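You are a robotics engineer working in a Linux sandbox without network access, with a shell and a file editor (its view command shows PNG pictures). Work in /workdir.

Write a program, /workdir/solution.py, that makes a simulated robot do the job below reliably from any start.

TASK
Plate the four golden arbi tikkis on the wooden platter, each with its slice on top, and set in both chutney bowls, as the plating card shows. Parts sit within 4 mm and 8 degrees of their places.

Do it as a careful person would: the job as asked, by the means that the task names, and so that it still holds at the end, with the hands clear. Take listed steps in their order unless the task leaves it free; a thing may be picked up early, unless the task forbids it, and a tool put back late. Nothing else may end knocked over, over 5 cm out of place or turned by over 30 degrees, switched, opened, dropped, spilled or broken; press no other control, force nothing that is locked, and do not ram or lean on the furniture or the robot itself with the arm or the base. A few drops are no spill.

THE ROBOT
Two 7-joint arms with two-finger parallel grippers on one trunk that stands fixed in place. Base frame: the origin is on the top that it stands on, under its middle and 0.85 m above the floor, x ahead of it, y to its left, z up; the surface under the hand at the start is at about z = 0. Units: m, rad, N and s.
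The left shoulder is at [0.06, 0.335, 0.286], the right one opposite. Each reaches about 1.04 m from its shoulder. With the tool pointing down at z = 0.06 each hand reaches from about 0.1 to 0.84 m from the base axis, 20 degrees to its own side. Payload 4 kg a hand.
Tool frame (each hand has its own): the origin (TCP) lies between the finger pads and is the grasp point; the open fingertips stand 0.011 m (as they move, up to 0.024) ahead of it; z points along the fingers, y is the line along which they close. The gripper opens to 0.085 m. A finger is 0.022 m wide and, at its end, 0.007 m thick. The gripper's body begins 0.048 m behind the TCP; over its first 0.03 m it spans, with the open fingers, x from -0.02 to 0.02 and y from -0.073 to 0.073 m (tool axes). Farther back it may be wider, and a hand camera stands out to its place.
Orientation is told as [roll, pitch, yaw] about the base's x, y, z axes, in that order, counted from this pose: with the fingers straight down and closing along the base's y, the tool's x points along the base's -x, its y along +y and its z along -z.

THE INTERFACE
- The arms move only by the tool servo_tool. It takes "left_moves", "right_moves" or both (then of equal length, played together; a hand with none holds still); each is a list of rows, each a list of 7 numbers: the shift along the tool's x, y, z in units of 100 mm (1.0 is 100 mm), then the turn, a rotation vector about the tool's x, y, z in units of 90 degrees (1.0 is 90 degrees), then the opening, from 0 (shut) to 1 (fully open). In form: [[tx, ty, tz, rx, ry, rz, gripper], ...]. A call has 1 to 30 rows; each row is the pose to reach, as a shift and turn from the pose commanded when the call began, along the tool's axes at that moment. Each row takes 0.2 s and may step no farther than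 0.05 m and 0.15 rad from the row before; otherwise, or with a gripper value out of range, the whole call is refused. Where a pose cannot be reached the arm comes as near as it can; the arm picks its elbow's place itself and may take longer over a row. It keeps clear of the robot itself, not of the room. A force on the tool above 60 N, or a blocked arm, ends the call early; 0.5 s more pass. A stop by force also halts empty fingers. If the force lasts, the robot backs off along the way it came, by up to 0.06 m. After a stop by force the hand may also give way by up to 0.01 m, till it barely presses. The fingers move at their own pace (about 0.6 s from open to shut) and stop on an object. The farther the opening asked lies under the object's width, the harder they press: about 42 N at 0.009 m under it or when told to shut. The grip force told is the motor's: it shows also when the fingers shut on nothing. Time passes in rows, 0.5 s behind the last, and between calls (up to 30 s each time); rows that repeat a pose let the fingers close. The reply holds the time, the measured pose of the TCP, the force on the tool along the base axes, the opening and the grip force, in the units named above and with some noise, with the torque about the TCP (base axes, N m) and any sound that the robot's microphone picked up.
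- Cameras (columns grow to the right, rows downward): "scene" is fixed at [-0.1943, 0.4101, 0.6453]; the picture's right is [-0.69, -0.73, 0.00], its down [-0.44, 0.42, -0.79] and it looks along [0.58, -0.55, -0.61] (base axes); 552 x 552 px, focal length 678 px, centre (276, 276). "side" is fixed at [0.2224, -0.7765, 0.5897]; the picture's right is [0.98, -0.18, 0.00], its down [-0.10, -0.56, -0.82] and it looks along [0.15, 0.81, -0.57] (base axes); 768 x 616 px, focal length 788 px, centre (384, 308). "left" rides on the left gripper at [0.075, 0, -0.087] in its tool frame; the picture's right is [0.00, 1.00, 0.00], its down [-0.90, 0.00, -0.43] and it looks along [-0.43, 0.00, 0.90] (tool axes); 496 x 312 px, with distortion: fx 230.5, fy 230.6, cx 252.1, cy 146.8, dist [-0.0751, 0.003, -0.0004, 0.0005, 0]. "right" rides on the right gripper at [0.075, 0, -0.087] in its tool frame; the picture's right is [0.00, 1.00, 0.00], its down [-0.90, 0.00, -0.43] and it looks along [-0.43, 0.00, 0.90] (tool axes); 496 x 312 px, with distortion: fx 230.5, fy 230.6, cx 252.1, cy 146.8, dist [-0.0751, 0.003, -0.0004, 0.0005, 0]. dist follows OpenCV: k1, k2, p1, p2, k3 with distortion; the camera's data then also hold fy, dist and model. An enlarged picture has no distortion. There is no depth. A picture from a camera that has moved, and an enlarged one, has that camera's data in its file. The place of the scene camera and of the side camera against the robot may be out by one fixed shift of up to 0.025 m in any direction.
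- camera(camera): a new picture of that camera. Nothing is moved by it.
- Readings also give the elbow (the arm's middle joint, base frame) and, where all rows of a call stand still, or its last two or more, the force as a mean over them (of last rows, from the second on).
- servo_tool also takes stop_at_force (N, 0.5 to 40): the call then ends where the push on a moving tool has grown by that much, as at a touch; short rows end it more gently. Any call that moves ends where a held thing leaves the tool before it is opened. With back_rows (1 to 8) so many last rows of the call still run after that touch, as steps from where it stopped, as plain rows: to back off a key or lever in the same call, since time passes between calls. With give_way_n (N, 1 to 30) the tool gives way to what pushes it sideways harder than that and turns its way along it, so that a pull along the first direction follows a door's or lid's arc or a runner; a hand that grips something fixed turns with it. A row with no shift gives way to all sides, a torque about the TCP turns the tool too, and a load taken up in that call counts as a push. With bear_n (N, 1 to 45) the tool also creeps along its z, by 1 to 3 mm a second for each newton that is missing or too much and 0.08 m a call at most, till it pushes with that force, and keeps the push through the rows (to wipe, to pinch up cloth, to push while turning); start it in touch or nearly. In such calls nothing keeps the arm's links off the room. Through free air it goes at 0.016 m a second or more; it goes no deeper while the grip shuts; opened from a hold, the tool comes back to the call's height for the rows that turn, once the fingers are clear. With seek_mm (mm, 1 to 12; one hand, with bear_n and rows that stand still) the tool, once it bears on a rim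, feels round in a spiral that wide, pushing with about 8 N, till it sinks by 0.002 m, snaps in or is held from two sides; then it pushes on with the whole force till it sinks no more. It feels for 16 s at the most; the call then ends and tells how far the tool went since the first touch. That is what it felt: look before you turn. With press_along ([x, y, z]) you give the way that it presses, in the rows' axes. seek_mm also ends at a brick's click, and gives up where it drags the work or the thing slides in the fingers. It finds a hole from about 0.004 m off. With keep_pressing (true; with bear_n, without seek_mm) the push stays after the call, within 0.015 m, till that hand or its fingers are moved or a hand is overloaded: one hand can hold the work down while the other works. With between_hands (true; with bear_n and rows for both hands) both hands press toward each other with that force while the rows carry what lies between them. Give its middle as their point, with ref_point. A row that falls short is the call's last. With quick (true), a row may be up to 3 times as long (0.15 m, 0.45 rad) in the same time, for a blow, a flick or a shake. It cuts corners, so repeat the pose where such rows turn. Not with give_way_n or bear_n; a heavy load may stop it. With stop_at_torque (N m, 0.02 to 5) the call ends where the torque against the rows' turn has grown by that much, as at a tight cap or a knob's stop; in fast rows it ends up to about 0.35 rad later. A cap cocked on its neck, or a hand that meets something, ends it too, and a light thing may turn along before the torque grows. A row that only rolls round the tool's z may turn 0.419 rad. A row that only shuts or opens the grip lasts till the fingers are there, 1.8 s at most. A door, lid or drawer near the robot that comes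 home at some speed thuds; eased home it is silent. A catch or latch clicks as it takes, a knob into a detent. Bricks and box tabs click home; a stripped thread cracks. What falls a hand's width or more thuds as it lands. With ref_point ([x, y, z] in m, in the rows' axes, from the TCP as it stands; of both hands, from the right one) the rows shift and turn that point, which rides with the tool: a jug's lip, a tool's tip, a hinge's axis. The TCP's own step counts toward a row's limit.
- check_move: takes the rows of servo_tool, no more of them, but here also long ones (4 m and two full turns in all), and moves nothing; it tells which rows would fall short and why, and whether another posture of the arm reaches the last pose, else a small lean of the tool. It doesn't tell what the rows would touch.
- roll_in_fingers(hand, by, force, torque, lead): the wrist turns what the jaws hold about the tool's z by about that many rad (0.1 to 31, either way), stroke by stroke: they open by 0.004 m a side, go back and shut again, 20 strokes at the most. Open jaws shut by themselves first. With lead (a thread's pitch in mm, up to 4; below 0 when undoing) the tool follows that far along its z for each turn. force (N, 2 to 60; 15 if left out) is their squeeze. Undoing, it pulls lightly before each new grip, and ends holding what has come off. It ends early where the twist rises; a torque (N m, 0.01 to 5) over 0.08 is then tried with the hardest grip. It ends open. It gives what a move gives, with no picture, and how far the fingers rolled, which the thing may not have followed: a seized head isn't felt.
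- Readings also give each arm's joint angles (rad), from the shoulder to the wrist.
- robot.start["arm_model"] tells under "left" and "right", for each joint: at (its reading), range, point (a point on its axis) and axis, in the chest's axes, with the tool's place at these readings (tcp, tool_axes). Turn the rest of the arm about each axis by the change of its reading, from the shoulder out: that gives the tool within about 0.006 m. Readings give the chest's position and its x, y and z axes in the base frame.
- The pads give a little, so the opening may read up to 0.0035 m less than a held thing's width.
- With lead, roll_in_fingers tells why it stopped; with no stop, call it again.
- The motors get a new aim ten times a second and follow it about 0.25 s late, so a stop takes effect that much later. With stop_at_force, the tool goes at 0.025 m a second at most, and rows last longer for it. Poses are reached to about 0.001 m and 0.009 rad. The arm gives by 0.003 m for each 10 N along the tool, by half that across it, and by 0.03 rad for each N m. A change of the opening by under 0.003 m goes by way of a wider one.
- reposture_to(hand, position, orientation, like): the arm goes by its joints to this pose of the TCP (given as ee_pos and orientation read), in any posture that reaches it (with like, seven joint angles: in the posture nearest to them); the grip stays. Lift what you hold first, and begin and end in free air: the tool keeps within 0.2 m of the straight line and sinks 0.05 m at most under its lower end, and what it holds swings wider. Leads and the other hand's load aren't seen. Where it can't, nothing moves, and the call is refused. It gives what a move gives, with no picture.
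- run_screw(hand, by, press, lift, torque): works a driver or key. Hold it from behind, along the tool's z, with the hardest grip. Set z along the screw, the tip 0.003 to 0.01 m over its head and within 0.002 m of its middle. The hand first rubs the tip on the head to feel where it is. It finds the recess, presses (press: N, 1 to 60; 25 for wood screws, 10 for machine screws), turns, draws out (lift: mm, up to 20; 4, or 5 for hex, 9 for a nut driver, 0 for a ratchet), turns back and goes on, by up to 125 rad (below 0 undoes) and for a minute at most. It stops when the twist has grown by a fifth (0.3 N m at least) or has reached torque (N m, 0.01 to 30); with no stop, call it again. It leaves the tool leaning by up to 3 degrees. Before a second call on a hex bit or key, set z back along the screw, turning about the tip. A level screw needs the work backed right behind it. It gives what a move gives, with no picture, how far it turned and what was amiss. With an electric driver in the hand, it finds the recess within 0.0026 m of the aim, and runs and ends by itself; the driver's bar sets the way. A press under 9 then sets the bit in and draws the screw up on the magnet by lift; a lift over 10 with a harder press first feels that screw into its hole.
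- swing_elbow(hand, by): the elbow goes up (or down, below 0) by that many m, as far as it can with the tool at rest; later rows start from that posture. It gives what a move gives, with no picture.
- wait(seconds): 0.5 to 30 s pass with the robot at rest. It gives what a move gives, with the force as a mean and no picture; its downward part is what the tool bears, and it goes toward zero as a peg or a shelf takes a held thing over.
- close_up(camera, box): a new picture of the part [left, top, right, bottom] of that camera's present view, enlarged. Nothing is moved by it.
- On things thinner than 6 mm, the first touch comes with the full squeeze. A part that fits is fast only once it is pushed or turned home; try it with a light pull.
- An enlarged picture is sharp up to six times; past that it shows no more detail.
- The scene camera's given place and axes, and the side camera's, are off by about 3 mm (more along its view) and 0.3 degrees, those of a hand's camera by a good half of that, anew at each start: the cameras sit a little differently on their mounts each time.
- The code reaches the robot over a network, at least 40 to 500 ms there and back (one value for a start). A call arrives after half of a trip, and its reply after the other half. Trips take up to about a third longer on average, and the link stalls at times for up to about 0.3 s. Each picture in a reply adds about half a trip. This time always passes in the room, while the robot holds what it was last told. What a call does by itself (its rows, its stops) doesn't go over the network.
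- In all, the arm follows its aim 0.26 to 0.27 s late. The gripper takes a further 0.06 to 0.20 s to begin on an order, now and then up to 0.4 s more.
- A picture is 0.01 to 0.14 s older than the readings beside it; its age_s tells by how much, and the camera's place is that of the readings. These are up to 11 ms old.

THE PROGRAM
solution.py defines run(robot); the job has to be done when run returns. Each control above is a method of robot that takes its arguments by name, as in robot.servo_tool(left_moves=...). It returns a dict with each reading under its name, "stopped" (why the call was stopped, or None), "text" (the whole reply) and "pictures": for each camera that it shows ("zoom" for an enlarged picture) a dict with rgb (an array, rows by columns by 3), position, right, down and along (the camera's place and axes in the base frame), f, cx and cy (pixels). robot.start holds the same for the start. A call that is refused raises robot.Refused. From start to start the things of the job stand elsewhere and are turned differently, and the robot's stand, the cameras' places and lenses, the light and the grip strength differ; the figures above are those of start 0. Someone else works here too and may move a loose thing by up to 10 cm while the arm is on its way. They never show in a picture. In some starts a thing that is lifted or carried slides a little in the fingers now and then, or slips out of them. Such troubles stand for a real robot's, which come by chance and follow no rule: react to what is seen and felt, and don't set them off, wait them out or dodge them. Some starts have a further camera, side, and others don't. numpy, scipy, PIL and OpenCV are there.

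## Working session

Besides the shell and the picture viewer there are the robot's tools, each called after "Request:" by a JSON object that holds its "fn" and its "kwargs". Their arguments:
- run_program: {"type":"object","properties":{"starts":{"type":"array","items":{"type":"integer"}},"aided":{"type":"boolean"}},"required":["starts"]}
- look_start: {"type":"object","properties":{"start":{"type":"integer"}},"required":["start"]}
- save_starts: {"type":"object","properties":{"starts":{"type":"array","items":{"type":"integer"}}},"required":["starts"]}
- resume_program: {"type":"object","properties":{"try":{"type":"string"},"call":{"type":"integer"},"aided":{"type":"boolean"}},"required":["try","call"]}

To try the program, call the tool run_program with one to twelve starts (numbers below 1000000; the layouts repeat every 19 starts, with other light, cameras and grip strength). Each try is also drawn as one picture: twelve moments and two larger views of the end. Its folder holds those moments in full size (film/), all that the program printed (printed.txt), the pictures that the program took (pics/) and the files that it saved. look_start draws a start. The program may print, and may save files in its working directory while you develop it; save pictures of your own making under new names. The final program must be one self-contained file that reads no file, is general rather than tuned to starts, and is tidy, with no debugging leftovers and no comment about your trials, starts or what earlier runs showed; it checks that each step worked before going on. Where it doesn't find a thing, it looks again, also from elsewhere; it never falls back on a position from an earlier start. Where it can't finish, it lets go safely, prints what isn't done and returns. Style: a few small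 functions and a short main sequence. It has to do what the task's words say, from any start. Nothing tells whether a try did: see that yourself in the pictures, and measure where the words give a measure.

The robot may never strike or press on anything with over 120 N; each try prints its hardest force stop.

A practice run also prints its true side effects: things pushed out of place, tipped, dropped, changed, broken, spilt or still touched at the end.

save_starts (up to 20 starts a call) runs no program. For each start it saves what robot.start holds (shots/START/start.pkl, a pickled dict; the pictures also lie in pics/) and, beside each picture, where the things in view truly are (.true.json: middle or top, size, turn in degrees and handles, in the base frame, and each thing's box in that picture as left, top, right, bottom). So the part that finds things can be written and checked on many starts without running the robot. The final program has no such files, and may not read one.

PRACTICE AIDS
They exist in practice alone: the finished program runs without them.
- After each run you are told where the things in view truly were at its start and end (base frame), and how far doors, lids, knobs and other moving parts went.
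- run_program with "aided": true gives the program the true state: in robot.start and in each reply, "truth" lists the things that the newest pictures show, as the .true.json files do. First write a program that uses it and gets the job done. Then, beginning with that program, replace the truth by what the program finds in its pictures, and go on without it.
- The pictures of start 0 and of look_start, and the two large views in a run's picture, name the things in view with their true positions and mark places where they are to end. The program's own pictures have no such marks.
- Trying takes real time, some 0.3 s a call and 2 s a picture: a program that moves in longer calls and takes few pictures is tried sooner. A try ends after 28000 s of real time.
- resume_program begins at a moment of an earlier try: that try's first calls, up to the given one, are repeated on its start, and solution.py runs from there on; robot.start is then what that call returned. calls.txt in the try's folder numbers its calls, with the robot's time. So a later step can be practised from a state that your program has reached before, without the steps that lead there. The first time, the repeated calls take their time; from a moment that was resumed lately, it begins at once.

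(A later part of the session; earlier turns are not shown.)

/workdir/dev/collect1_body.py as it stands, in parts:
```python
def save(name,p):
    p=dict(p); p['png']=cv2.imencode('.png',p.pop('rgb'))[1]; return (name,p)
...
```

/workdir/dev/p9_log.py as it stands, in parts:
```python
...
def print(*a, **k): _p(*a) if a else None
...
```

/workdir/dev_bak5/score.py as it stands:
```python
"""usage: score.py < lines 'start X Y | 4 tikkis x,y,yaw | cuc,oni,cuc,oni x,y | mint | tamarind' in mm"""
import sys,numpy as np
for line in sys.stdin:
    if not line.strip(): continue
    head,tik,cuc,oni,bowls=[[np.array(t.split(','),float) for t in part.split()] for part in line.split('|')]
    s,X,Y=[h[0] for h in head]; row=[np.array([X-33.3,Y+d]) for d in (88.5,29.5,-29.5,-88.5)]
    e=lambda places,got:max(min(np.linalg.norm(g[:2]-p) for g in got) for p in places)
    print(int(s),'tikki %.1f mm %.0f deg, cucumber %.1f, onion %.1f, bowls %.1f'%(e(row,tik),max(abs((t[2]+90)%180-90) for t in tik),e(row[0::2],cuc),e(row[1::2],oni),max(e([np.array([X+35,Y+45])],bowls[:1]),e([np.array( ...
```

Request:
{"fn": "run_program", "kwargs": {"starts": [19991,20014,20035,20059,20081,20101,20108,20132,20152,20175], "aided": false}}

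```text
start 19991: the program ran to its end; ended at 598 s after 374 calls; force stops 0; side effects: none; picture: runs/025_start19991/film.png
truly, at the start (base frame, m): wooden platter middle [0.27, -0.115, 0.019], turned -90.0 degrees; golden tikki middle [0.42, -0.033, 0.022], turned -6.0 degrees; golden tikki middle [0.42, -0.099, 0.022], turned 7.0 degrees; golden tikki middle [0.42, -0.231, 0.022], turned 3.0 degrees; golden tikki middle [0.42, -0.297, 0.022], turned -8.0 degrees; cucumber slice middle [0.206, 0.052, 0.016], turned 101.0 degrees; onion slice middle [0.362, 0.043, 0.016], turned -100.0 degrees; cucumber slice middle [0.335, 0.1, 0.016], turned 78.0 degrees; onion slice middle [0.447, 0.109, 0.016], turned 28.0 degrees; mint chutney bowl middle [0.32, -0.305, 0.025], turned -90.0 degrees; tamarind chutney bowl middle [0.242, -0.316, 0.025], turned 76.0 degrees; small black clay pot middle [0.51, -0.473, 0.042], turned -122.0 degrees; curled dried red chilli middle [0.443, -0.414, 0.007], turned -90.0 degrees; smallest raw taro slice middle [0.536, -0.399, 0.004], turned -90.0 degrees; narrow raw taro slice middle [0.547, -0.42, 0.004], turned -90.0 degrees; raw taro slice middle [0.576, -0.392, 0.007], turned -91.0 degrees
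truly, at the end (base frame, m): wooden platter middle [0.27, -0.115, 0.019], turned -90.0 degrees; golden tikki middle [0.236, -0.145, 0.036], turned 0.0 degrees; golden tikki middle [0.237, -0.086, 0.036], turned 0.0 degrees; golden tikki middle [0.239, -0.026, 0.036], turned 0.0 degrees; golden tikki middle [0.237, -0.203, 0.036], turned -180.0 degrees; cucumber slice middle [0.238, -0.025, 0.05], turned 85.0 degrees; onion slice middle [0.237, -0.087, 0.05], turned -130.0 degrees; cucumber slice middle [0.235, -0.145, 0.05], turned 49.0 degrees; onion slice middle [0.236, -0.204, 0.05], turned -17.0 degrees; mint chutney bowl middle [0.304, -0.07, 0.035], turned -45.0 degrees; tamarind chutney bowl middle [0.305, -0.159, 0.035], turned 91.0 degrees; small black clay pot middle [0.51, -0.473, 0.042], turned -122.0 degrees; long dried red chilli middle [0.339, -0.415, 0.005], turned -90.0 degrees; curled dried red chilli middle [0.443, -0.414, 0.007], turned -90.0 degrees; wooden tikki presser middle [0.28, -0.635, 0.058], turned -90.0 degrees; steel spice spoon middle [0.49, -0.651, 0.006], turned -86.0 degrees
All parts are plated.

start 20014: the program ran to its end; ended at 591 s after 371 calls; force stops 0; side effects: none; picture: runs/025_start20014/film.png
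truly, at the start (base frame, m): wooden platter middle [0.212, -0.08, 0.019], turned -84.0 degrees; golden tikki middle [0.321, 0.106, 0.018], turned 5.0 degrees; golden tikki middle [0.346, 0.042, 0.018], turned 174.0 degrees; golden tikki middle [0.333, -0.053, 0.018], turned 104.0 degrees; golden tikki middle [0.42, -0.247, 0.022], turned -8.0 degrees; cucumber slice middle [0.238, 0.141, 0.016], turned 140.0 degrees; onion slice middle [0.457, 0.112, 0.016], turned -88.0 degrees; cucumber slice middle [0.347, -0.134, 0.016], turned 170.0 degrees; onion slice middle [0.478, 0.231, 0.006], turned -109.0 degrees; mint chutney bowl middle [0.32, -0.255, 0.025], turned -90.0 degrees; tamarind chutney bowl middle [0.197, -0.262, 0.025], turned -114.0 degrees; curled dried red chilli middle [0.443, -0.364, 0.007], turned -90.0 degrees; small black clay pot middle [0.51, -0.423, 0.042], turned -122.0 degrees; smallest raw taro slice middle [0.536, -0.348, 0.004], turned -90.0 degrees; raw taro slice middle [0.576, -0.342, 0.007], turned -91.0 degrees; narrow raw taro slice middle [0.547, -0.37, 0.004], turned -90.0 degrees
truly, at the end (base frame, m): wooden platter middle [0.212, -0.08, 0.019], turned -84.0 degrees; golden tikki middle [0.17, 0.004, 0.036], turned 6.0 degrees; golden tikki middle [0.177, -0.055, 0.036], turned -175.0 degrees; golden tikki middle [0.183, -0.113, 0.036], turned 6.0 degrees; golden tikki middle [0.188, -0.171, 0.036], turned 5.0 degrees; cucumber slice middle [0.17, 0.005, 0.05], turned 145.0 degrees; onion slice middle [0.176, -0.055, 0.05], turned -129.0 degrees; cucumber slice middle [0.182, -0.114, 0.05], turned 161.0 degrees; onion slice middle [0.187, -0.171, 0.05], turned -179.0 degrees; mint chutney bowl middle [0.243, -0.032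, 0.035], turned -84.0 degrees; tamarind chutney bowl middle [0.252, -0.121, 0.035], turned -109.0 degrees; hob's higher key middle [0.4, 0.475, 0.058], slid to -0.0 (shut 0.0, open 0.002); hob's lower key middle [0.4, 0.525, 0.058], slid to -0.0 (shut 0.0, open 0.002); enamelled steel kadai middle [0.574, 0.575, 0.104], turned -90.0 degrees; small black clay pot middle [0.51, -0.423, 0.042], turned -122.0 degrees; hob's power key middle [0.4, 0.675, 0.058], slid to -0.0 (shut 0.0, open 0.002)
truly, parts that move: hob's higher key slides from 0 (shut) to 2 (open) mm: -0 at the start, -0 to -0 on the way, -0 at the end; hob's lower key slides from 0 (shut) to 2 (open) mm: -0 at the start, -0 to -0 on the way, -0 at the end; hob's power key slides from 0 (shut) to 2 (open) mm: -0 at the start, -0 to -0 on the way, -0 at the end
All parts are plated.

start 20035: the program ran to its end; ended at 613 s after 398 calls; force stops 0; side effects: none; picture: runs/025_start20035/film.png
truly, at the start (base frame, m): wooden platter middle [0.22, -0.065, 0.019], turned -90.0 degrees; golden tikki middle [0.37, 0.017, 0.022], turned -6.0 degrees; golden tikki middle [0.37, -0.049, 0.022], turned 7.0 degrees; golden tikki middle [0.37, -0.181, 0.022], turned 3.0 degrees; golden tikki middle [0.37, -0.247, 0.022], turned -8.0 degrees; cucumber slice middle [0.166, 0.096, 0.016], turned -139.0 degrees; onion slice middle [0.395, 0.104, 0.016], turned -116.0 degrees; cucumber slice middle [0.329, 0.092, 0.016], turned 82.0 degrees; onion slice middle [0.347, 0.154, 0.016], turned 18.0 degrees; mint chutney bowl middle [0.27, -0.255, 0.025], turned -90.0 degrees; tamarind chutney bowl middle [0.172, -0.319, 0.021], turned -113.0 degrees; plating card middle [0.533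, -0.065, 0.133], turned -90.0 degrees; small black clay pot middle [0.46, -0.423, 0.042], turned -122.0 degrees; raw taro slice middle [0.548, -0.411, 0.006], turned -90.0 degrees; round raw taro slice middle [0.523, -0.388, 0.006], turned -90.0 degrees; raw taro slice middle [0.556, -0.372, 0.008], turned -91.0 degrees
truly, at the end (base frame, m): wooden platter middle [0.22, -0.065, 0.019], turned -90.0 degrees; golden tikki middle [0.187, -0.093, 0.036], turned -1.0 degrees; golden tikki middle [0.187, -0.154, 0.036], turned 1.0 degrees; golden tikki middle [0.188, -0.036, 0.036], turned 0.0 degrees; golden tikki middle [0.187, 0.024, 0.036], turned -1.0 degrees; cucumber slice middle [0.185, 0.024, 0.05], turned -138.0 degrees; onion slice middle [0.187, -0.036, 0.05], turned -101.0 degrees; cucumber slice middle [0.187, -0.095, 0.05], turned 53.0 degrees; onion slice middle [0.188, -0.155, 0.05], turned -28.0 degrees; mint chutney bowl middle [0.255, -0.02, 0.035], turned -75.0 degrees; tamarind chutney bowl middle [0.256, -0.109, 0.035], turned -93.0 degrees; hob's lower key middle [0.35, 0.525, 0.058], slid to -0.0 (shut 0.0, open 0.002); hob's higher key middle [0.35, 0.475, 0.058], slid to -0.0 (shut 0.0, open 0.002); enamelled steel kadai middle [0.524, 0.575, 0.104], turned -90.0 degrees; small black clay pot middle [0.46, -0.423, 0.042], turned -122.0 degrees; induction hob middle [0.485, 0.575, 0.029], turned -90.0 degrees
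truly, parts that move: hob's higher key slides from 0 (shut) to 2 (open) mm: -0 at the start, -0 to -0 on the way, -0 at the end; hob's lower key slides from 0 (shut) to 2 (open) mm: -0 at the start, -0 to -0 on the way, -0 at the end
Setback: the fingers did not get hold of the tikki.
All parts are plated.

start 20059: the program ran to its end; ended at 559 s after 396 calls; force stops 0; side effects: none; picture: runs/025_start20059/film.png
truly, at the start (base frame, m): wooden platter middle [0.27, 0.035, 0.019], turned -90.0 degrees; golden tikki middle [0.42, 0.117, 0.022], turned -6.0 degrees; golden tikki middle [0.42, 0.051, 0.022], turned 7.0 degrees; golden tikki middle [0.42, -0.081, 0.022], turned 3.0 degrees; golden tikki middle [0.42, -0.147, 0.022], turned -8.0 degrees; cucumber slice middle [0.245, 0.236, 0.016], turned 126.0 degrees; onion slice middle [0.333, 0.251, 0.016], turned -64.0 degrees; cucumber slice middle [0.301, 0.198, 0.016], turned 134.0 degrees; onion slice middle [0.415, 0.22, 0.016], turned -90.0 degrees; mint chutney bowl middle [0.32, -0.155, 0.025], turned -90.0 degrees; tamarind chutney bowl middle [0.237, -0.214, 0.023], turned 37.0 degrees; plating card middle [0.583, 0.035, 0.133], turned -90.0 degrees; burnt tikki middle [0.42, -0.015, 0.022], turned -2.0 degrees; draining tray middle [0.42, -0.015, 0.014], turned -90.0 degrees; curled dried red chilli middle [0.443, -0.264, 0.007], turned -90.0 degrees; coriander powder cup middle [0.357, 0.346, 0.018], turned -90.0 degrees
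truly, at the end (base frame, m): wooden platter middle [0.27, 0.035, 0.019], turned -90.0 degrees; golden tikki middle [0.238, -0.054, 0.036], turned 2.0 degrees; golden tikki middle [0.237, 0.124, 0.036], turned -1.0 degrees; golden tikki middle [0.237, 0.007, 0.036], turned 0.0 degrees; golden tikki middle [0.237, 0.065, 0.036], turned -1.0 degrees; cucumber slice middle [0.236, 0.008, 0.05], turned 111.0 degrees; onion slice middle [0.237, 0.065, 0.05], turned -65.0 degrees; cucumber slice middle [0.237, 0.124, 0.05], turned 133.0 degrees; onion slice middle [0.238, -0.053, 0.05], turned -134.0 degrees; mint chutney bowl middle [0.306, 0.08, 0.035], turned -75.0 degrees; tamarind chutney bowl middle [0.306, -0.01, 0.035], turned 71.0 degrees; hob's higher key middle [0.4, 0.575, 0.058], slid to -0.0 (shut 0.0, open 0.002); hob's lower key middle [0.4, 0.625, 0.058], slid to -0.0 (shut 0.0, open 0.002); boiled oval cream arbi middle [0.354, -0.624, 0.04]; wooden tikki presser middle [0.28, -0.485, 0.058], turned -90.0 degrees; dry mango powder cup middle [0.356, 0.419, 0.018], turned -90.0 degrees
truly, parts that move: hob's higher key slides from 0 (shut) to 2 (open) mm: -0 at the start, -0 to -0 on the way, -0 at the end; hob's lower key slides from 0 (shut) to 2 (open) mm: -0 at the start, -0 to -0 on the way, -0 at the end
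Setback: the fingers did not get hold of the mint bowl.
All parts are plated.

start 20081: the program ran to its end; ended at 559 s after 362 calls; force stops 0; side effects: none; picture: runs/025_start20081/film.png
truly, at the start (base frame, m): wooden platter middle [0.231, 0.04, 0.019], turned -92.0 degrees; golden tikki middle [0.343, -0.018, 0.018], turned -79.0 degrees; golden tikki middle [0.42, 0.051, 0.022], turned 7.0 degrees; golden tikki middle [0.42, -0.081, 0.022], turned 3.0 degrees; golden tikki middle [0.401, -0.143, 0.022], turned -114.0 degrees; cucumber slice middle [0.22, 0.22, 0.016], turned -90.0 degrees; onion slice middle [0.35, 0.22, 0.016], turned -90.0 degrees; cucumber slice middle [0.265, 0.205, 0.016], turned 164.0 degrees; onion slice middle [0.394, 0.232, 0.016], turned 174.0 degrees; mint chutney bowl middle [0.245, -0.232, 0.015], turned 73.0 degrees; tamarind chutney bowl middle [0.23, -0.155, 0.025], turned -90.0 degrees; burnt tikki middle [0.42, -0.015, 0.022], turned -2.0 degrees; curled dried red chilli middle [0.443, -0.264, 0.007], turned -90.0 degrees; draining tray middle [0.42, -0.015, 0.014], turned -90.0 degrees; plating card middle [0.583, 0.035, 0.133], turned -90.0 degrees; small black clay pot middle [0.51, -0.323, 0.042], turned -122.0 degrees
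truly, at the end (base frame, m): wooden platter middle [0.231, 0.04, 0.019], turned -92.0 degrees; golden tikki middle [0.195, -0.047, 0.036], turned -178.0 degrees; golden tikki middle [0.202, 0.129, 0.036], turned -2.0 degrees; golden tikki middle [0.198, 0.011, 0.036], turned -2.0 degrees; golden tikki middle [0.199, 0.071, 0.036], turned -3.0 degrees; cucumber slice middle [0.201, 0.13, 0.05], turned -92.0 degrees; onion slice middle [0.199, 0.07, 0.05], turned -77.0 degrees; cucumber slice middle [0.197, 0.011, 0.05], turned 162.0 degrees; onion slice middle [0.195, -0.049, 0.05], turned 126.0 degrees; mint chutney bowl middle [0.268, 0.085, 0.035], turned 102.0 degrees; tamarind chutney bowl middle [0.264, -0.006, 0.035], turned -77.0 degrees; hob's higher key middle [0.4, 0.575, 0.058], slid to -0.0 (shut 0.0, open 0.002); hob's lower key middle [0.4, 0.625, 0.058], slid to -0.0 (shut 0.0, open 0.002); boiled oval cream arbi middle [0.354, -0.624, 0.04]; wooden tikki presser middle [0.28, -0.485, 0.058], turned -90.0 degrees; dry mango powder cup middle [0.356, 0.42, 0.018], turned -90.0 degrees
truly, parts that move: hob's higher key slides from 0 (shut) to 2 (open) mm: -0 at the start, -0 to -0 on the way, -0 at the end; hob's lower key slides from 0 (shut) to 2 (open) mm: -0 at the start, -0 to -0 on the way, -0 at the end
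All parts are plated.

start 20101: the program ran to its end; ended at 798 s after 460 calls; force stops 0; side effects: none; picture: runs/025_start20101/film.png
truly, at the start (base frame, m): wooden platter middle [0.27, 0.085, 0.019], turned -90.0 degrees; golden tikki middle [0.42, 0.167, 0.022], turned -6.0 degrees; golden tikki middle [0.462, 0.343, 0.013], turned -127.0 degrees; golden tikki middle [0.4, -0.03, 0.022], turned 101.0 degrees; golden tikki middle [0.423, -0.161, 0.015], turned 175.0 degrees; cucumber slice middle [0.197, 0.256, 0.016], turned -36.0 degrees; onion slice middle [0.341, 0.28, 0.016], turned 17.0 degrees; cucumber slice middle [0.285, 0.27, 0.016], turned -90.0 degrees; onion slice middle [0.389, 0.262, 0.016], turned 24.0 degrees; mint chutney bowl middle [0.32, -0.105, 0.025], turned -90.0 degrees; tamarind chutney bowl middle [0.243, -0.151, 0.025], turned 17.0 degrees; plating card middle [0.583, 0.085, 0.133], turned -90.0 degrees; raw taro slice middle [0.576, -0.192, 0.007], turned -91.0 degrees; smallest raw taro slice middle [0.536, -0.199, 0.004], turned -90.0 degrees; raw taro slice middle [0.596, -0.204, 0.007], turned -90.0 degrees; small black clay pot middle [0.51, -0.273, 0.042], turned -122.0 degrees
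truly, at the end (base frame, m): wooden platter middle [0.27, 0.085, 0.019], turned -90.0 degrees; golden tikki middle [0.238, 0.055, 0.036], turned 0.0 degrees; golden tikki middle [0.237, 0.174, 0.036], turned 179.0 degrees; golden tikki middle [0.238, 0.114, 0.036], turned 179.0 degrees; golden tikki middle [0.238, -0.003, 0.036], turned -177.0 degrees; cucumber slice middle [0.238, 0.174, 0.05], turned -36.0 degrees; onion slice middle [0.237, -0.004, 0.05], turned -28.0 degrees; cucumber slice middle [0.24, 0.056, 0.05], turned -91.0 degrees; onion slice middle [0.237, 0.113, 0.05], turned -22.0 degrees; mint chutney bowl middle [0.305, 0.13, 0.035], turned -75.0 degrees; tamarind chutney bowl middle [0.306, 0.04, 0.035], turned -14.0 degrees; boiled oval cream arbi middle [0.354, -0.574, 0.04]; boiled round knobbed arbi middle [0.325, -0.616, 0.054]; boiled long tapered arbi middle [0.347, -0.599, 0.035]; leaf-shaped steel bowl middle [0.331, -0.61, 0.046], turned -90.0 degrees; dry mango powder cup middle [0.356, 0.469, 0.018], turned -90.0 degrees
Setback: the tamarind bowl left the fingers.
All parts are plated.

start 20108: the program ran to its end; ended at 600 s after 387 calls; force stops 0; side effects: none; picture: runs/025_start20108/film.png
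truly, at the start (base frame, m): wooden platter middle [0.27, -0.015, 0.019], turned -90.0 degrees; golden tikki middle [0.42, 0.067, 0.022], turned -6.0 degrees; golden tikki middle [0.32, -0.201, 0.018], turned 69.0 degrees; golden tikki middle [0.42, -0.131, 0.022], turned 3.0 degrees; golden tikki middle [0.42, -0.197, 0.022], turned -8.0 degrees; cucumber slice middle [0.217, 0.152, 0.016], turned 91.0 degrees; onion slice middle [0.35, 0.17, 0.016], turned -90.0 degrees; cucumber slice middle [0.256, 0.207, 0.016], turned 2.0 degrees; onion slice middle [0.43, 0.16, 0.016], turned 102.0 degrees; mint chutney bowl middle [0.231, -0.282, 0.015], turned -67.0 degrees; tamarind chutney bowl middle [0.23, -0.205, 0.025], turned -90.0 degrees; small black clay pot middle [0.51, -0.373, 0.042], turned -122.0 degrees; curled dried red chilli middle [0.443, -0.314, 0.007], turned -90.0 degrees; smallest raw taro slice middle [0.536, -0.299, 0.004], turned -90.0 degrees; plating card middle [0.583, -0.015, 0.133], turned -90.0 degrees; raw taro slice middle [0.576, -0.292, 0.007], turned -91.0 degrees
truly, at the end (base frame, m): wooden platter middle [0.27, -0.015, 0.019], turned -90.0 degrees; golden tikki middle [0.237, 0.073, 0.036], turned 0.0 degrees; golden tikki middle [0.238, -0.104, 0.036], turned 1.0 degrees; golden tikki middle [0.237, -0.045, 0.036], turned -1.0 degrees; golden tikki middle [0.237, 0.015, 0.036], turned -1.0 degrees; cucumber slice middle [0.238, -0.045, 0.05], turned 76.0 degrees; onion slice middle [0.238, 0.015, 0.05], turned -91.0 degrees; cucumber slice middle [0.238, 0.074, 0.05], turned 1.0 degrees; onion slice middle [0.238, -0.104, 0.05], turned 102.0 degrees; mint chutney bowl middle [0.305, 0.032, 0.035], turned -96.0 degrees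; tamarind chutney bowl middle [0.305, -0.06, 0.035], turned -75.0 degrees; hob's higher key middle [0.4, 0.525, 0.058], slid to -0.0 (shut 0.0, open 0.002); hob's lower key middle [0.4, 0.575, 0.058], slid to -0.0 (shut 0.0, open 0.002); enamelled steel kadai middle [0.574, 0.625, 0.104], turned -90.0 degrees; wooden tikki presser middle [0.28, -0.535, 0.058], turned -90.0 degrees; small black clay pot middle [0.51, -0.373, 0.042], turned -122.0 degrees
truly, parts that move: hob's higher key slides from 0 (shut) to 2 (open) mm: -0 at the start, -0 to -0 on the way, -0 at the end; hob's lower key slides from 0 (shut) to 2 (open) mm: -0 at the start, -0 to -0 on the way, -0 at the end
Setback: the mint bowl left the fingers.
All parts are plated.

start 20132: the program ran to its end; ended at 579 s after 402 calls; force stops 0; side effects: none; picture: runs/025_start20132/film.png
truly, at the start (base frame, m): wooden platter middle [0.27, 0.035, 0.019], turned -90.0 degrees; golden tikki middle [0.354, 0.227, 0.018], turned -20.0 degrees; golden tikki middle [0.42, 0.051, 0.022], turned 7.0 degrees; golden tikki middle [0.42, -0.081, 0.022], turned 3.0 degrees; golden tikki middle [0.235, -0.137, 0.018], turned -131.0 degrees; cucumber slice middle [0.468, 0.303, 0.006], turned 152.0 degrees; onion slice middle [0.231, 0.237, 0.016], turned -105.0 degrees; cucumber slice middle [0.209, 0.193, 0.016], turned -89.0 degrees; onion slice middle [0.43, 0.229, 0.016], turned -162.0 degrees; mint chutney bowl middle [0.328, -0.138, 0.025], turned -57.0 degrees; tamarind chutney bowl middle [0.255, -0.234, 0.015], turned 114.0 degrees; plating card middle [0.583, 0.035, 0.133], turned -90.0 degrees; burnt tikki middle [0.42, -0.015, 0.022], turned -2.0 degrees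; draining tray middle [0.42, -0.015, 0.014], turned -90.0 degrees; coriander powder cup middle [0.357, 0.346, 0.018], turned -90.0 degrees; curled dried red chilli middle [0.443, -0.264, 0.007], turned -90.0 degrees
truly, at the end (base frame, m): wooden platter middle [0.27, 0.035, 0.019], turned -90.0 degrees; golden tikki middle [0.237, 0.064, 0.036], turned 0.0 degrees; golden tikki middle [0.236, -0.054, 0.036], turned 0.0 degrees; golden tikki middle [0.236, 0.123, 0.036], turned 1.0 degrees; golden tikki middle [0.237, 0.005, 0.036], turned -180.0 degrees; cucumber slice middle [0.237, 0.122, 0.05], turned 106.0 degrees; onion slice middle [0.237, 0.066, 0.05], turned -105.0 degrees; cucumber slice middle [0.236, 0.006, 0.05], turned -104.0 degrees; onion slice middle [0.236, -0.056, 0.05], turned 152.0 degrees; mint chutney bowl middle [0.305, 0.079, 0.035], turned -42.0 degrees; tamarind chutney bowl middle [0.305, -0.009, 0.035], turned 129.0 degrees; hob's higher key middle [0.4, 0.575, 0.058], slid to -0.0 (shut 0.0, open 0.002); hob's lower key middle [0.4, 0.625, 0.058], slid to -0.0 (shut 0.0, open 0.002); boiled oval cream arbi middle [0.354, -0.624, 0.04]; wooden tikki presser middle [0.28, -0.485, 0.058], turned -90.0 degrees; dry mango powder cup middle [0.356, 0.419, 0.018], turned -90.0 degrees
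truly, parts that move: hob's higher key slides from 0 (shut) to 2 (open) mm: -0 at the start, -0 to -0 on the way, -0 at the end; hob's lower key slides from 0 (shut) to 2 (open) mm: -0 at the start, -0 to -0 on the way, -0 at the end
All parts are plated.

start 20152: the program ran to its end; ended at 800 s after 531 calls; force stops 0; side effects: none; picture: runs/025_start20152/film.png
truly, at the start (base frame, m): wooden platter middle [0.27, -0.065, 0.019], turned -90.0 degrees; golden tikki middle [0.42, 0.017, 0.022], turned -6.0 degrees; golden tikki middle [0.42, -0.049, 0.022], turned 7.0 degrees; golden tikki middle [0.425, -0.23, 0.022], turned -80.0 degrees; golden tikki middle [0.23, -0.326, 0.008], turned 24.0 degrees; cucumber slice middle [0.212, 0.156, 0.016], turned -141.0 degrees; onion slice middle [0.216, 0.097, 0.016], turned -65.0 degrees; cucumber slice middle [0.301, 0.123, 0.016], turned 172.0 degrees; onion slice middle [0.404, 0.094, 0.016], turned 46.0 degrees; mint chutney bowl middle [0.32, -0.255, 0.025], turned -90.0 degrees; tamarind chutney bowl middle [0.23, -0.255, 0.025], turned -90.0 degrees; small black clay pot middle [0.51, -0.423, 0.042], turned -122.0 degrees; curled dried red chilli middle [0.443, -0.364, 0.007], turned -90.0 degrees; long dried red chilli middle [0.339, -0.365, 0.005], turned -90.0 degrees; smallest raw taro slice middle [0.536, -0.349, 0.004], turned -90.0 degrees; narrow raw taro slice middle [0.547, -0.37, 0.004], turned -90.0 degrees
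truly, at the end (base frame, m): wooden platter middle [0.27, -0.065, 0.019], turned -90.0 degrees; golden tikki middle [0.237, -0.037, 0.036], turned 1.0 degrees; golden tikki middle [0.237, -0.095, 0.036], turned -1.0 degrees; golden tikki middle [0.238, 0.024, 0.036], turned 0.0 degrees; golden tikki middle [0.236, -0.155, 0.036], turned 1.0 degrees; cucumber slice middle [0.239, 0.023, 0.05], turned -141.0 degrees; onion slice middle [0.236, -0.036, 0.05], turned -80.0 degrees; cucumber slice middle [0.236, -0.094, 0.05], turned 158.0 degrees; onion slice middle [0.237, -0.155, 0.05], turned 15.0 degrees; mint chutney bowl middle [0.305, -0.019, 0.035], turned -75.0 degrees; tamarind chutney bowl middle [0.305, -0.11, 0.035], turned -75.0 degrees; small black clay pot middle [0.51, -0.423, 0.042], turned -122.0 degrees; wooden tikki presser middle [0.28, -0.585, 0.058], turned -90.0 degrees; steel spice spoon middle [0.488, -0.61, 0.006], turned -94.0 degrees; long dried red chilli middle [0.339, -0.365, 0.005], turned -90.0 degrees; curled dried red chilli middle [0.443, -0.364, 0.007], turned -90.0 degrees
truly, parts that move: hob's higher key slides from 0 (shut) to 2 (open) mm: -0 at the start, -0 to -0 on the way, -0 at the end; hob's lower key slides from 0 (shut) to 2 (open) mm: -0 at the start, -0 to -0 on the way, -0 at the end
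Setback: the cucumber slice is not in its place.
All parts are plated.

start 20175: the program ran to its end; ended at 738 s after 420 calls; force stops 0; side effects: none; picture: runs/025_start20175/film.png
truly, at the start (base frame, m): wooden platter middle [0.27, -0.015, 0.019], turned -90.0 degrees; golden tikki middle [0.42, 0.067, 0.022], turned -6.0 degrees; golden tikki middle [0.42, 0.001, 0.022], turned 7.0 degrees; golden tikki middle [0.42, -0.131, 0.022], turned 3.0 degrees; golden tikki middle [0.42, -0.197, 0.022], turned -8.0 degrees; cucumber slice middle [0.191, 0.153, 0.016], turned 160.0 degrees; onion slice middle [0.383, 0.171, 0.016], turned -65.0 degrees; cucumber slice middle [0.276, 0.179, 0.016], turned -72.0 degrees; onion slice middle [0.448, 0.233, 0.012], turned 65.0 degrees; mint chutney bowl middle [0.32, -0.205, 0.025], turned -90.0 degrees; tamarind chutney bowl middle [0.231, -0.234, 0.025], turned -44.0 degrees; burnt tikki middle [0.42, -0.065, 0.022], turned -2.0 degrees; draining tray middle [0.42, -0.065, 0.014], turned -90.0 degrees; plating card middle [0.583, -0.015, 0.133], turned -90.0 degrees; curled dried red chilli middle [0.443, -0.314, 0.007], turned -90.0 degrees; slate board middle [0.33, -0.015, 0.005], turned -90.0 degrees
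truly, at the end (base frame, m): wooden platter middle [0.27, -0.015, 0.019], turned -90.0 degrees; golden tikki middle [0.236, -0.104, 0.036], turned 0.0 degrees; golden tikki middle [0.236, 0.074, 0.036], turned 1.0 degrees; golden tikki middle [0.236, -0.044, 0.036], turned 0.0 degrees; golden tikki middle [0.237, 0.015, 0.036], turned 0.0 degrees; cucumber slice middle [0.237, 0.074, 0.05], turned 145.0 degrees; onion slice middle [0.236, 0.015, 0.05], turned -66.0 degrees; cucumber slice middle [0.236, -0.044, 0.05], turned -102.0 degrees; onion slice middle [0.235, -0.104, 0.05], turned -16.0 degrees; mint chutney bowl middle [0.304, 0.031, 0.035], turned -76.0 degrees; tamarind chutney bowl middle [0.304, -0.06, 0.035], turned -29.0 degrees; wooden tikki presser middle [0.28, -0.535, 0.058], turned -90.0 degrees; small black clay pot middle [0.51, -0.373, 0.042], turned -122.0 degrees; steel spice spoon middle [0.487, -0.529, 0.006], turned -91.0 degrees; turmeric cup middle [0.298, 0.411, 0.018], turned -90.0 degrees; dry mango powder cup middle [0.356, 0.369, 0.018], turned -90.0 degrees
All parts are plated.
```

```bash
cd /workdir && md5sum solution.py && wc -l solution.py && cat dev/score.py && ls -d */ && ls runs 2>/dev/null | tail -15; ls tries 2>/dev/null | tail -25
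```

```text
297bed1ed7efaf25dc21c64e5e60660f  solution.py
913 solution.py
"""lines: 'start X Y yaw | tikkis x,y,yaw | cucumbers x,y | onions x,y | mint tamarind' in mm and degrees"""
import sys,numpy as np
for line in sys.stdin:
    if not line.strip(): continue
    head,tik,cuc,oni,bowls=[[np.array(t.split(','),float) for t in part.split()] for part in line.split('|')]
    s,X,Y,W=[h[0] for h in head]; at=lambda x,y:complex(X,Y)+complex(x,y)*np.exp(1j*np.radians(W+90))
    row=[at(-33.3,d) for d in (88.5,29.5,-29.5,-88.5)]
    e=lambda places,got:max(min(abs(complex(*g[:2])-p) for g in got) for p in places)
    print(int(s),'layout',int(s)%19,'tikki %.1f mm %.0f deg, cucumber %.1f, onion %.1f, bowls %.1f'%(e(row,tik),max(abs((t[2]-W)%180-90) for t in tik),e(row[0::2],cuc),e(row[1::2],oni),max(e([at(35,45)],bowls[:1]),e([at(35,-45)],bowls[1:]))))
dev/
dev_bak1/
dev_bak2/
dev_bak3/
dev_bak4/
dev_bak5/
pics/
runs/
shots/
start0/
v/
024_start5043
024_start6052
024_start7062
024_start8071
024_start9082
025_start19991
025_start20014
025_start20035
025_start20059
025_start20081
025_start20101
025_start20108
025_start20132
025_start20152
025_start20175
```

```bash
cd /workdir && python3 dev/score.py <<'EOF'
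19991 270 -115 -90 | 236,-145,0 237,-86,0 239,-26,0 237,-203,-180 | 238,-25 235,-145 | 237,-87 236,-204 | 304,-70 305,-159
20014 212 -80 -84 | 170,4,6 177,-55,-175 183,-113,6 188,-171,5 | 170,5 182,-114 | 176,-55 187,-171 | 243,-32 252,-121
20035 220 -65 -90 | 187,-93,-1 187,-154,1 188,-36,0 187,24,-1 | 185,24 187,-95 | 187,-36 188,-155 | 255,-20 256,-109
20059 270 35 -90 | 238,-54,2 237,124,-1 237,7,0 237,65,-1 | 236,8 237,124 | 237,65 238,-53 | 306,80 306,-10
20081 231 40 -92 | 195,-47,-178 202,129,-2 198,11,-2 199,71,-3 | 201,130 197,11 | 199,70 195,-49 | 268,85 264,-6
20101 270 85 -90 | 238,55,0 237,174,179 238,114,179 238,-3,-177 | 238,174 240,56 | 237,-4 237,113 | 305,130 306,40
20108 270 -15 -90 | 237,73,0 238,-104,1 237,-45,-1 237,15,-1 | 238,-45 238,74 | 238,15 238,-104 | 305,32 305,-60
20132 270 35 -90 | 237,64,0 236,-54,0 236,123,1 237,5,-180 | 237,122 236,6 | 237,66 236,-56 | 305,79 305,-9
20152 270 -65 -90 | 237,-37,1 237,-95,-1 238,24,0 236,-155,1 | 239,23 236,-94 | 236,-36 237,-155 | 305,-19 305,-110
20175 270 -15 -90 | 236,-104,0 236,74,1 236,-44,0 237,15,0 | 237,74 236,-44 | 236,15 235,-104 | 304,31 304,-60
EOF
```

```text
19991 layout 3 tikki 2.4 mm 0 deg, cucumber 2.0, onion 1.5, bowls 1.0
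20014 layout 7 tikki 1.5 mm 1 deg, cucumber 1.2, onion 1.2, bowls 1.0
20035 layout 9 tikki 1.5 mm 1 deg, cucumber 1.8, onion 2.0, bowls 1.4
20059 layout 14 tikki 1.5 mm 2 deg, cucumber 2.6, onion 1.4, bowls 1.0
20081 layout 17 tikki 1.5 mm 4 deg, cucumber 0.7, onion 1.8, bowls 1.3
20101 layout 18 tikki 1.4 mm 3 deg, cucumber 3.3, onion 1.5, bowls 1.0
20108 layout 6 tikki 1.4 mm 1 deg, cucumber 1.4, onion 1.4, bowls 2.0
20132 layout 11 tikki 0.9 mm 1 deg, cucumber 1.5, onion 2.6, bowls 1.0
20152 layout 12 tikki 1.7 mm 1 deg, cucumber 2.4, onion 1.5, bowls 1.0
20175 layout 16 tikki 0.9 mm 1 deg, cucumber 0.9, onion 1.8, bowls 1.4
```

```bash
cd /workdir && ls runs/025_start20152 runs/025_start20152/film | head -50; for d in runs/024_* runs/025_*; do echo "== $d"; cat $d/printed.txt; done
```

```text
runs/025_start20152:
calls.txt
film
film.png
pics
printed.txt
solution.py

runs/025_start20152/film:
00_0s.png
01_46s.png
02_70s.png
03_105s.png
04_147s.png
05_185s.png
06_261s.png
07_325s.png
08_455s.png
09_629s.png
10_706s.png
11_800s.png
== runs/024_start1008
All parts are plated.
== runs/024_start10090
All parts are plated.
== runs/024_start2016
All parts are plated.
== runs/024_start3025
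All parts are plated.
== runs/024_start4033
All parts are plated.
== runs/024_start5043
All parts are plated.
== runs/024_start6052
All parts are plated.
== runs/024_start7062
All parts are plated.
== runs/024_start8071
Setback: the mint bowl left the fingers.
All parts are plated.
== runs/024_start9082
Setback: the fingers did not get hold of the tikki.
All parts are plated.
== runs/025_start19991
All parts are plated.
== runs/025_start20014
All parts are plated.
== runs/025_start20035
Setback: the fingers did not get hold of the tikki.
All parts are plated.
== runs/025_start20059
Setback: the fingers did not get hold of the mint bowl.
All parts are plated.
== runs/025_start20081
All parts are plated.
== runs/025_start20101
Setback: the tamarind bowl left the fingers.
All parts are plated.
== runs/025_start20108
Setback: the mint bowl left the fingers.
All parts are plated.
== runs/025_start20132
All parts are plated.
== runs/025_start20152
Setback: the cucumber slice is not in its place.
All parts are plated.
== runs/025_start20175
All parts are plated.
```

```bash
cd /workdir && python3 - <<'EOF'
from PIL import Image, ImageDraw
import glob
ds=sorted(glob.glob('runs/025_*'))
im=Image.open(ds[0]+'/film.png'); print(im.size)
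for d in ds:
    print(d, Image.open(d+'/film.png').size)
EOF
```

```text
(1280, 1000)
runs/025_start19991 (1280, 1000)
runs/025_start20014 (1280, 1000)
runs/025_start20035 (1280, 1000)
runs/025_start20059 (1280, 1000)
runs/025_start20081 (1280, 1000)
runs/025_start20101 (1280, 1000)
runs/025_start20108 (1280, 1000)
runs/025_start20132 (1280, 1000)
runs/025_start20152 (1280, 1000)
runs/025_start20175 (1280, 1000)
```

View /workdir/runs/025_start20152/film.png

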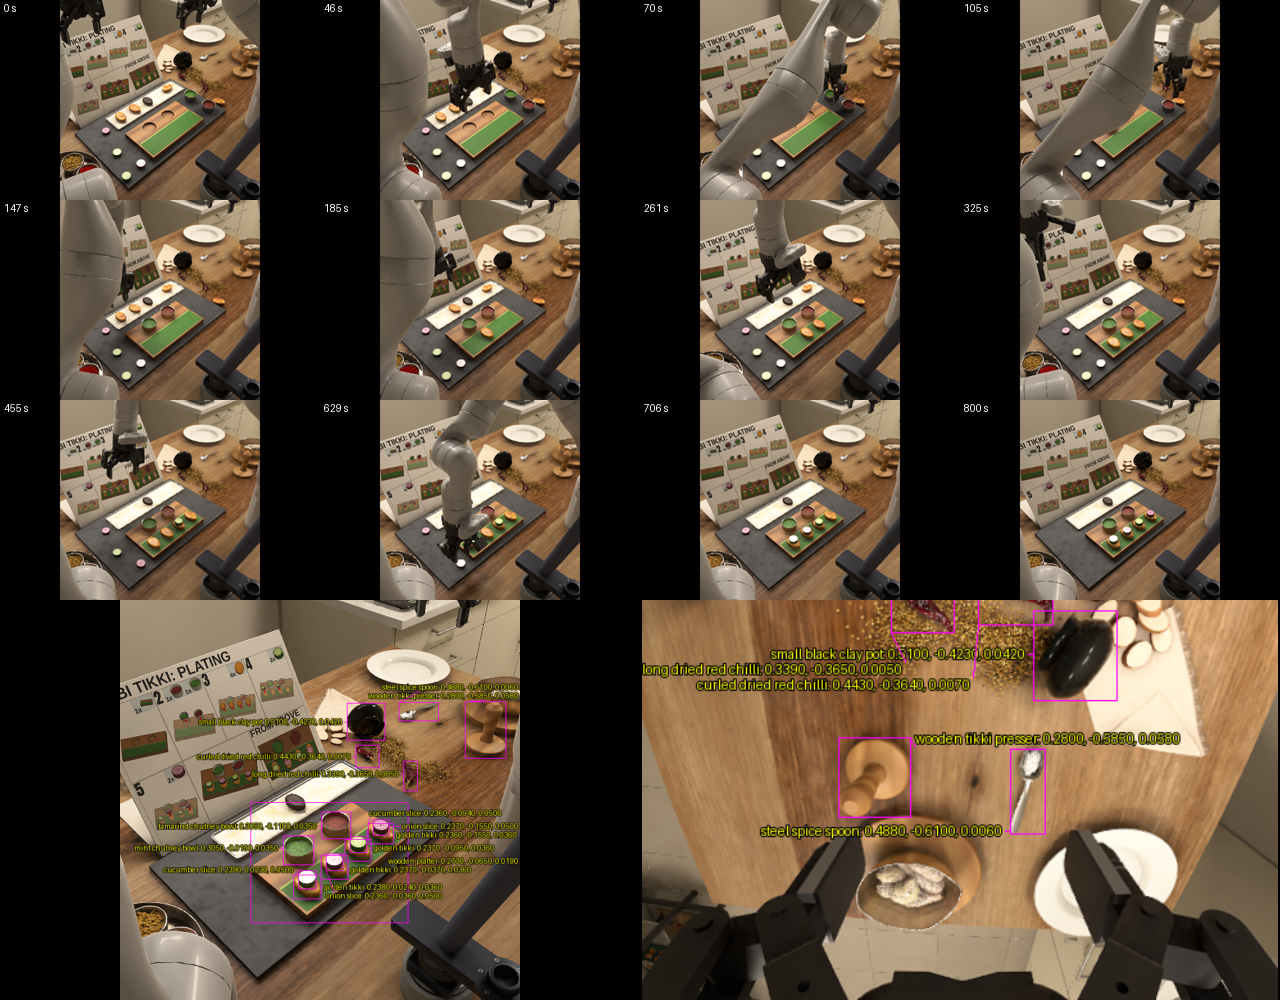

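```bash
cd /workdir && python3 - <<'EOF'
from PIL import Image, ImageDraw
import glob
ds=sorted(glob.glob('runs/025_*'))
W=400
sheet=Image.new('RGB',(W*4,W*3))
for i,d in enumerate(ds):
    f=sorted(glob.glob(d+'/film/*.png'))[-1]
    im=Image.open(f).convert('RGB')
    w,h=im.size
    im=im.crop((int(w*.05),int(h*.18),int(w*.87),h)).resize((W,W),Image.LANCZOS)
    ImageDraw.Draw(im).text((4,4),d.split('start')[1],fill=(255,255,0))
    sheet.paste(im,(W*(i%4),W*(i//4)))
sheet.save('v/ends_025.png')
EOF
```

```text
(no output)
```

View /workdir/v/ends_025.png

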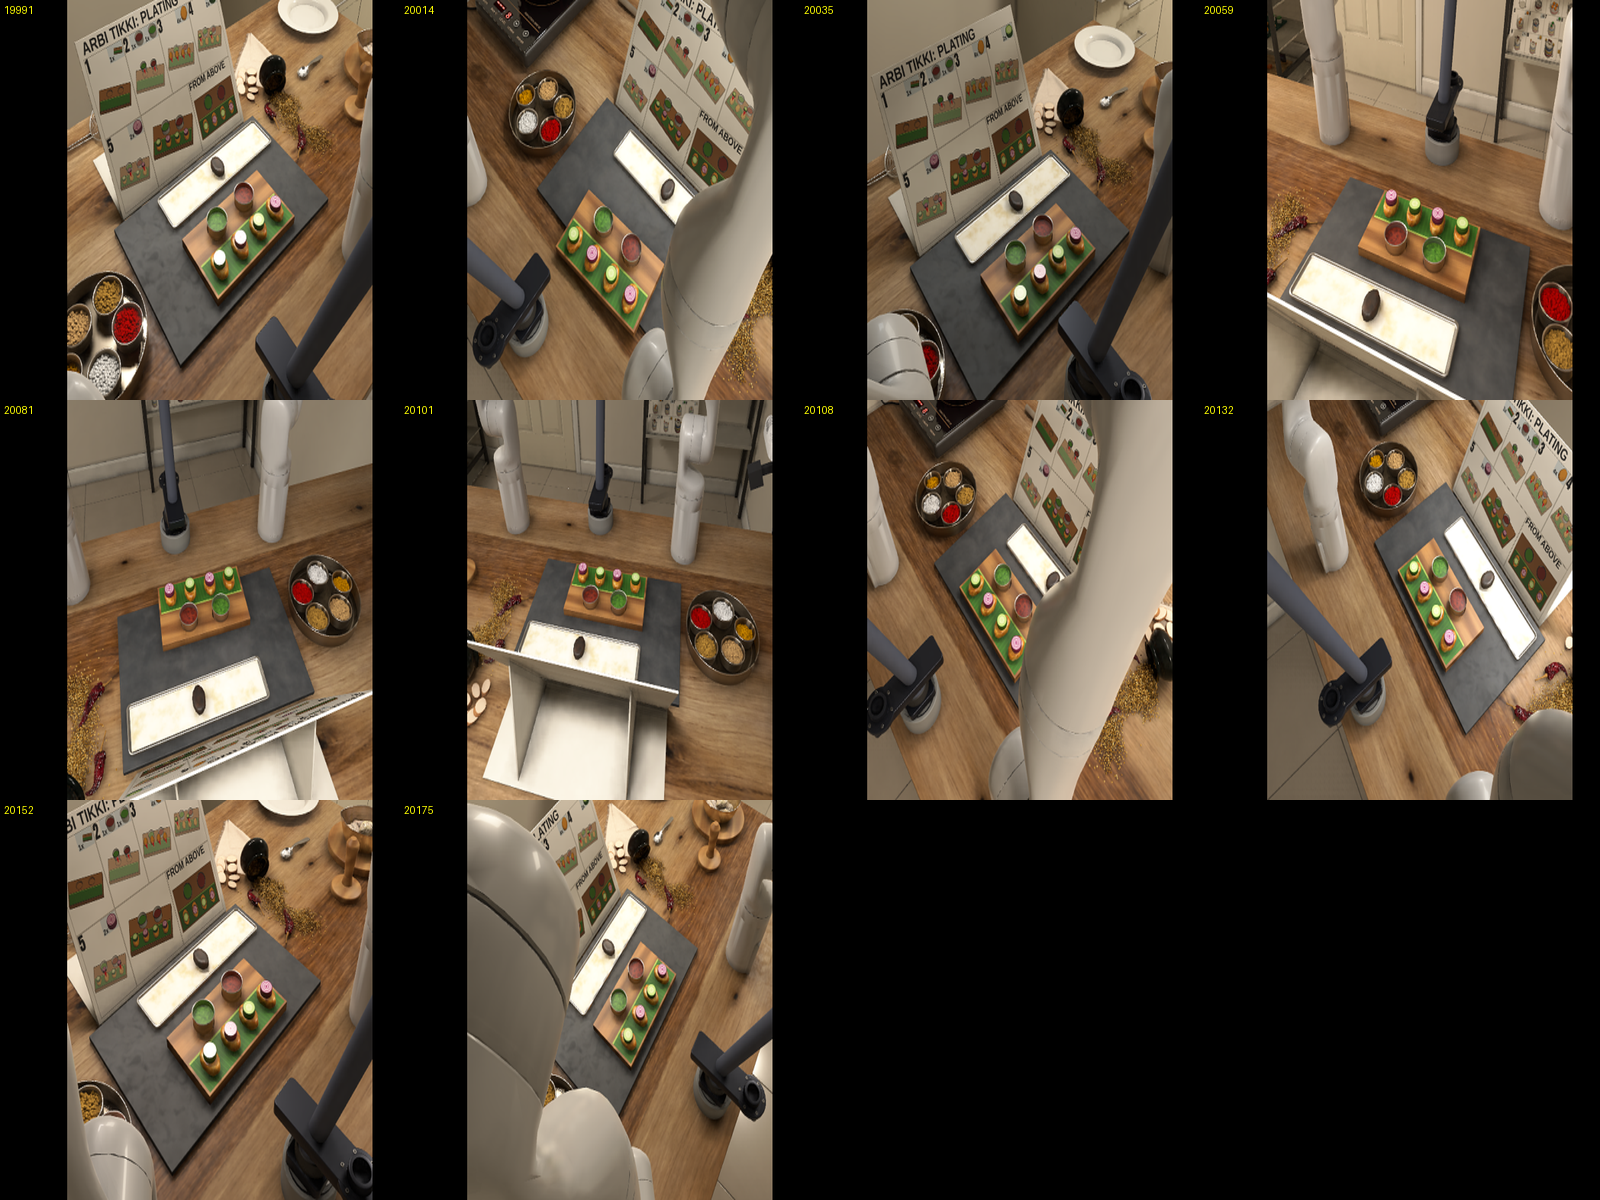

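```bash
cd /workdir && md5sum solution.py runs/024_*/solution.py runs/025_*/solution.py | awk '{print $1}' | sort | uniq -c; grep -nE "truth|open\(|imwrite|imread|pickle|np\.load|\.save\(|DEBUG|TODO" solution.py; grep -nE "^(import|from) " solution.py; python3 -m py_compile solution.py && echo compiled; rm -rf __pycache__; tail -40 solution.py
```

```text
     21 297bed1ed7efaf25dc21c64e5e60660f
2:from dataclasses import dataclass
3:from itertools import cycle, product
5:import cv2
6:import numpy as np
7:from numpy.linalg import inv, norm
8:from scipy.spatial.transform import Rotation
compiled
                raise Trouble(f"the {kind.name} left the fingers")
            if doubt:
                self.locate_platter()
            if self.lower(self.target(place) @ spin):
                self.served[place] = self.target(place)
                return
        self.hand.shunned.append(self.target(place) @ spin @ grip.tool)
        raise Trouble(f"the {kind.name} does not come to rest in its place")

    def empty_hand(self):
        """Frees the hand after a setback; a part that it still holds goes back to where it was taken from."""
        if self.carried and self.hand.holds(self.carried[1].width):
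            self.lower(self.carried[2])
        self.carried = None
        self.hand.let_go()


def run(robot):
    """Checks the platter and serves the card's next part, again and again; after a setback it surveys anew."""
    job, fresh, setbacks = Plating(robot), True, 0
    for move in range(40):
        try:
            job.use(job.hand)
            if fresh:
                job.survey()
                fresh = False
            job.inspect(strict=move < 20)
            if not job.open_places():
                break
            job.serve(job.open_places())
            setbacks = 0
        except (Trouble, robot.Refused) as trouble:
            print(f"Setback: {trouble}.")
            job.empty_hand()
            fresh, setbacks = True, setbacks + 1
            if setbacks > 6:
                break
    job.hand.park()
    missing = [place.kind.name for place in PLACES if place not in job.good]
    print(f"Not done: {', '.join(missing)}." if missing else "All parts are plated.")
```

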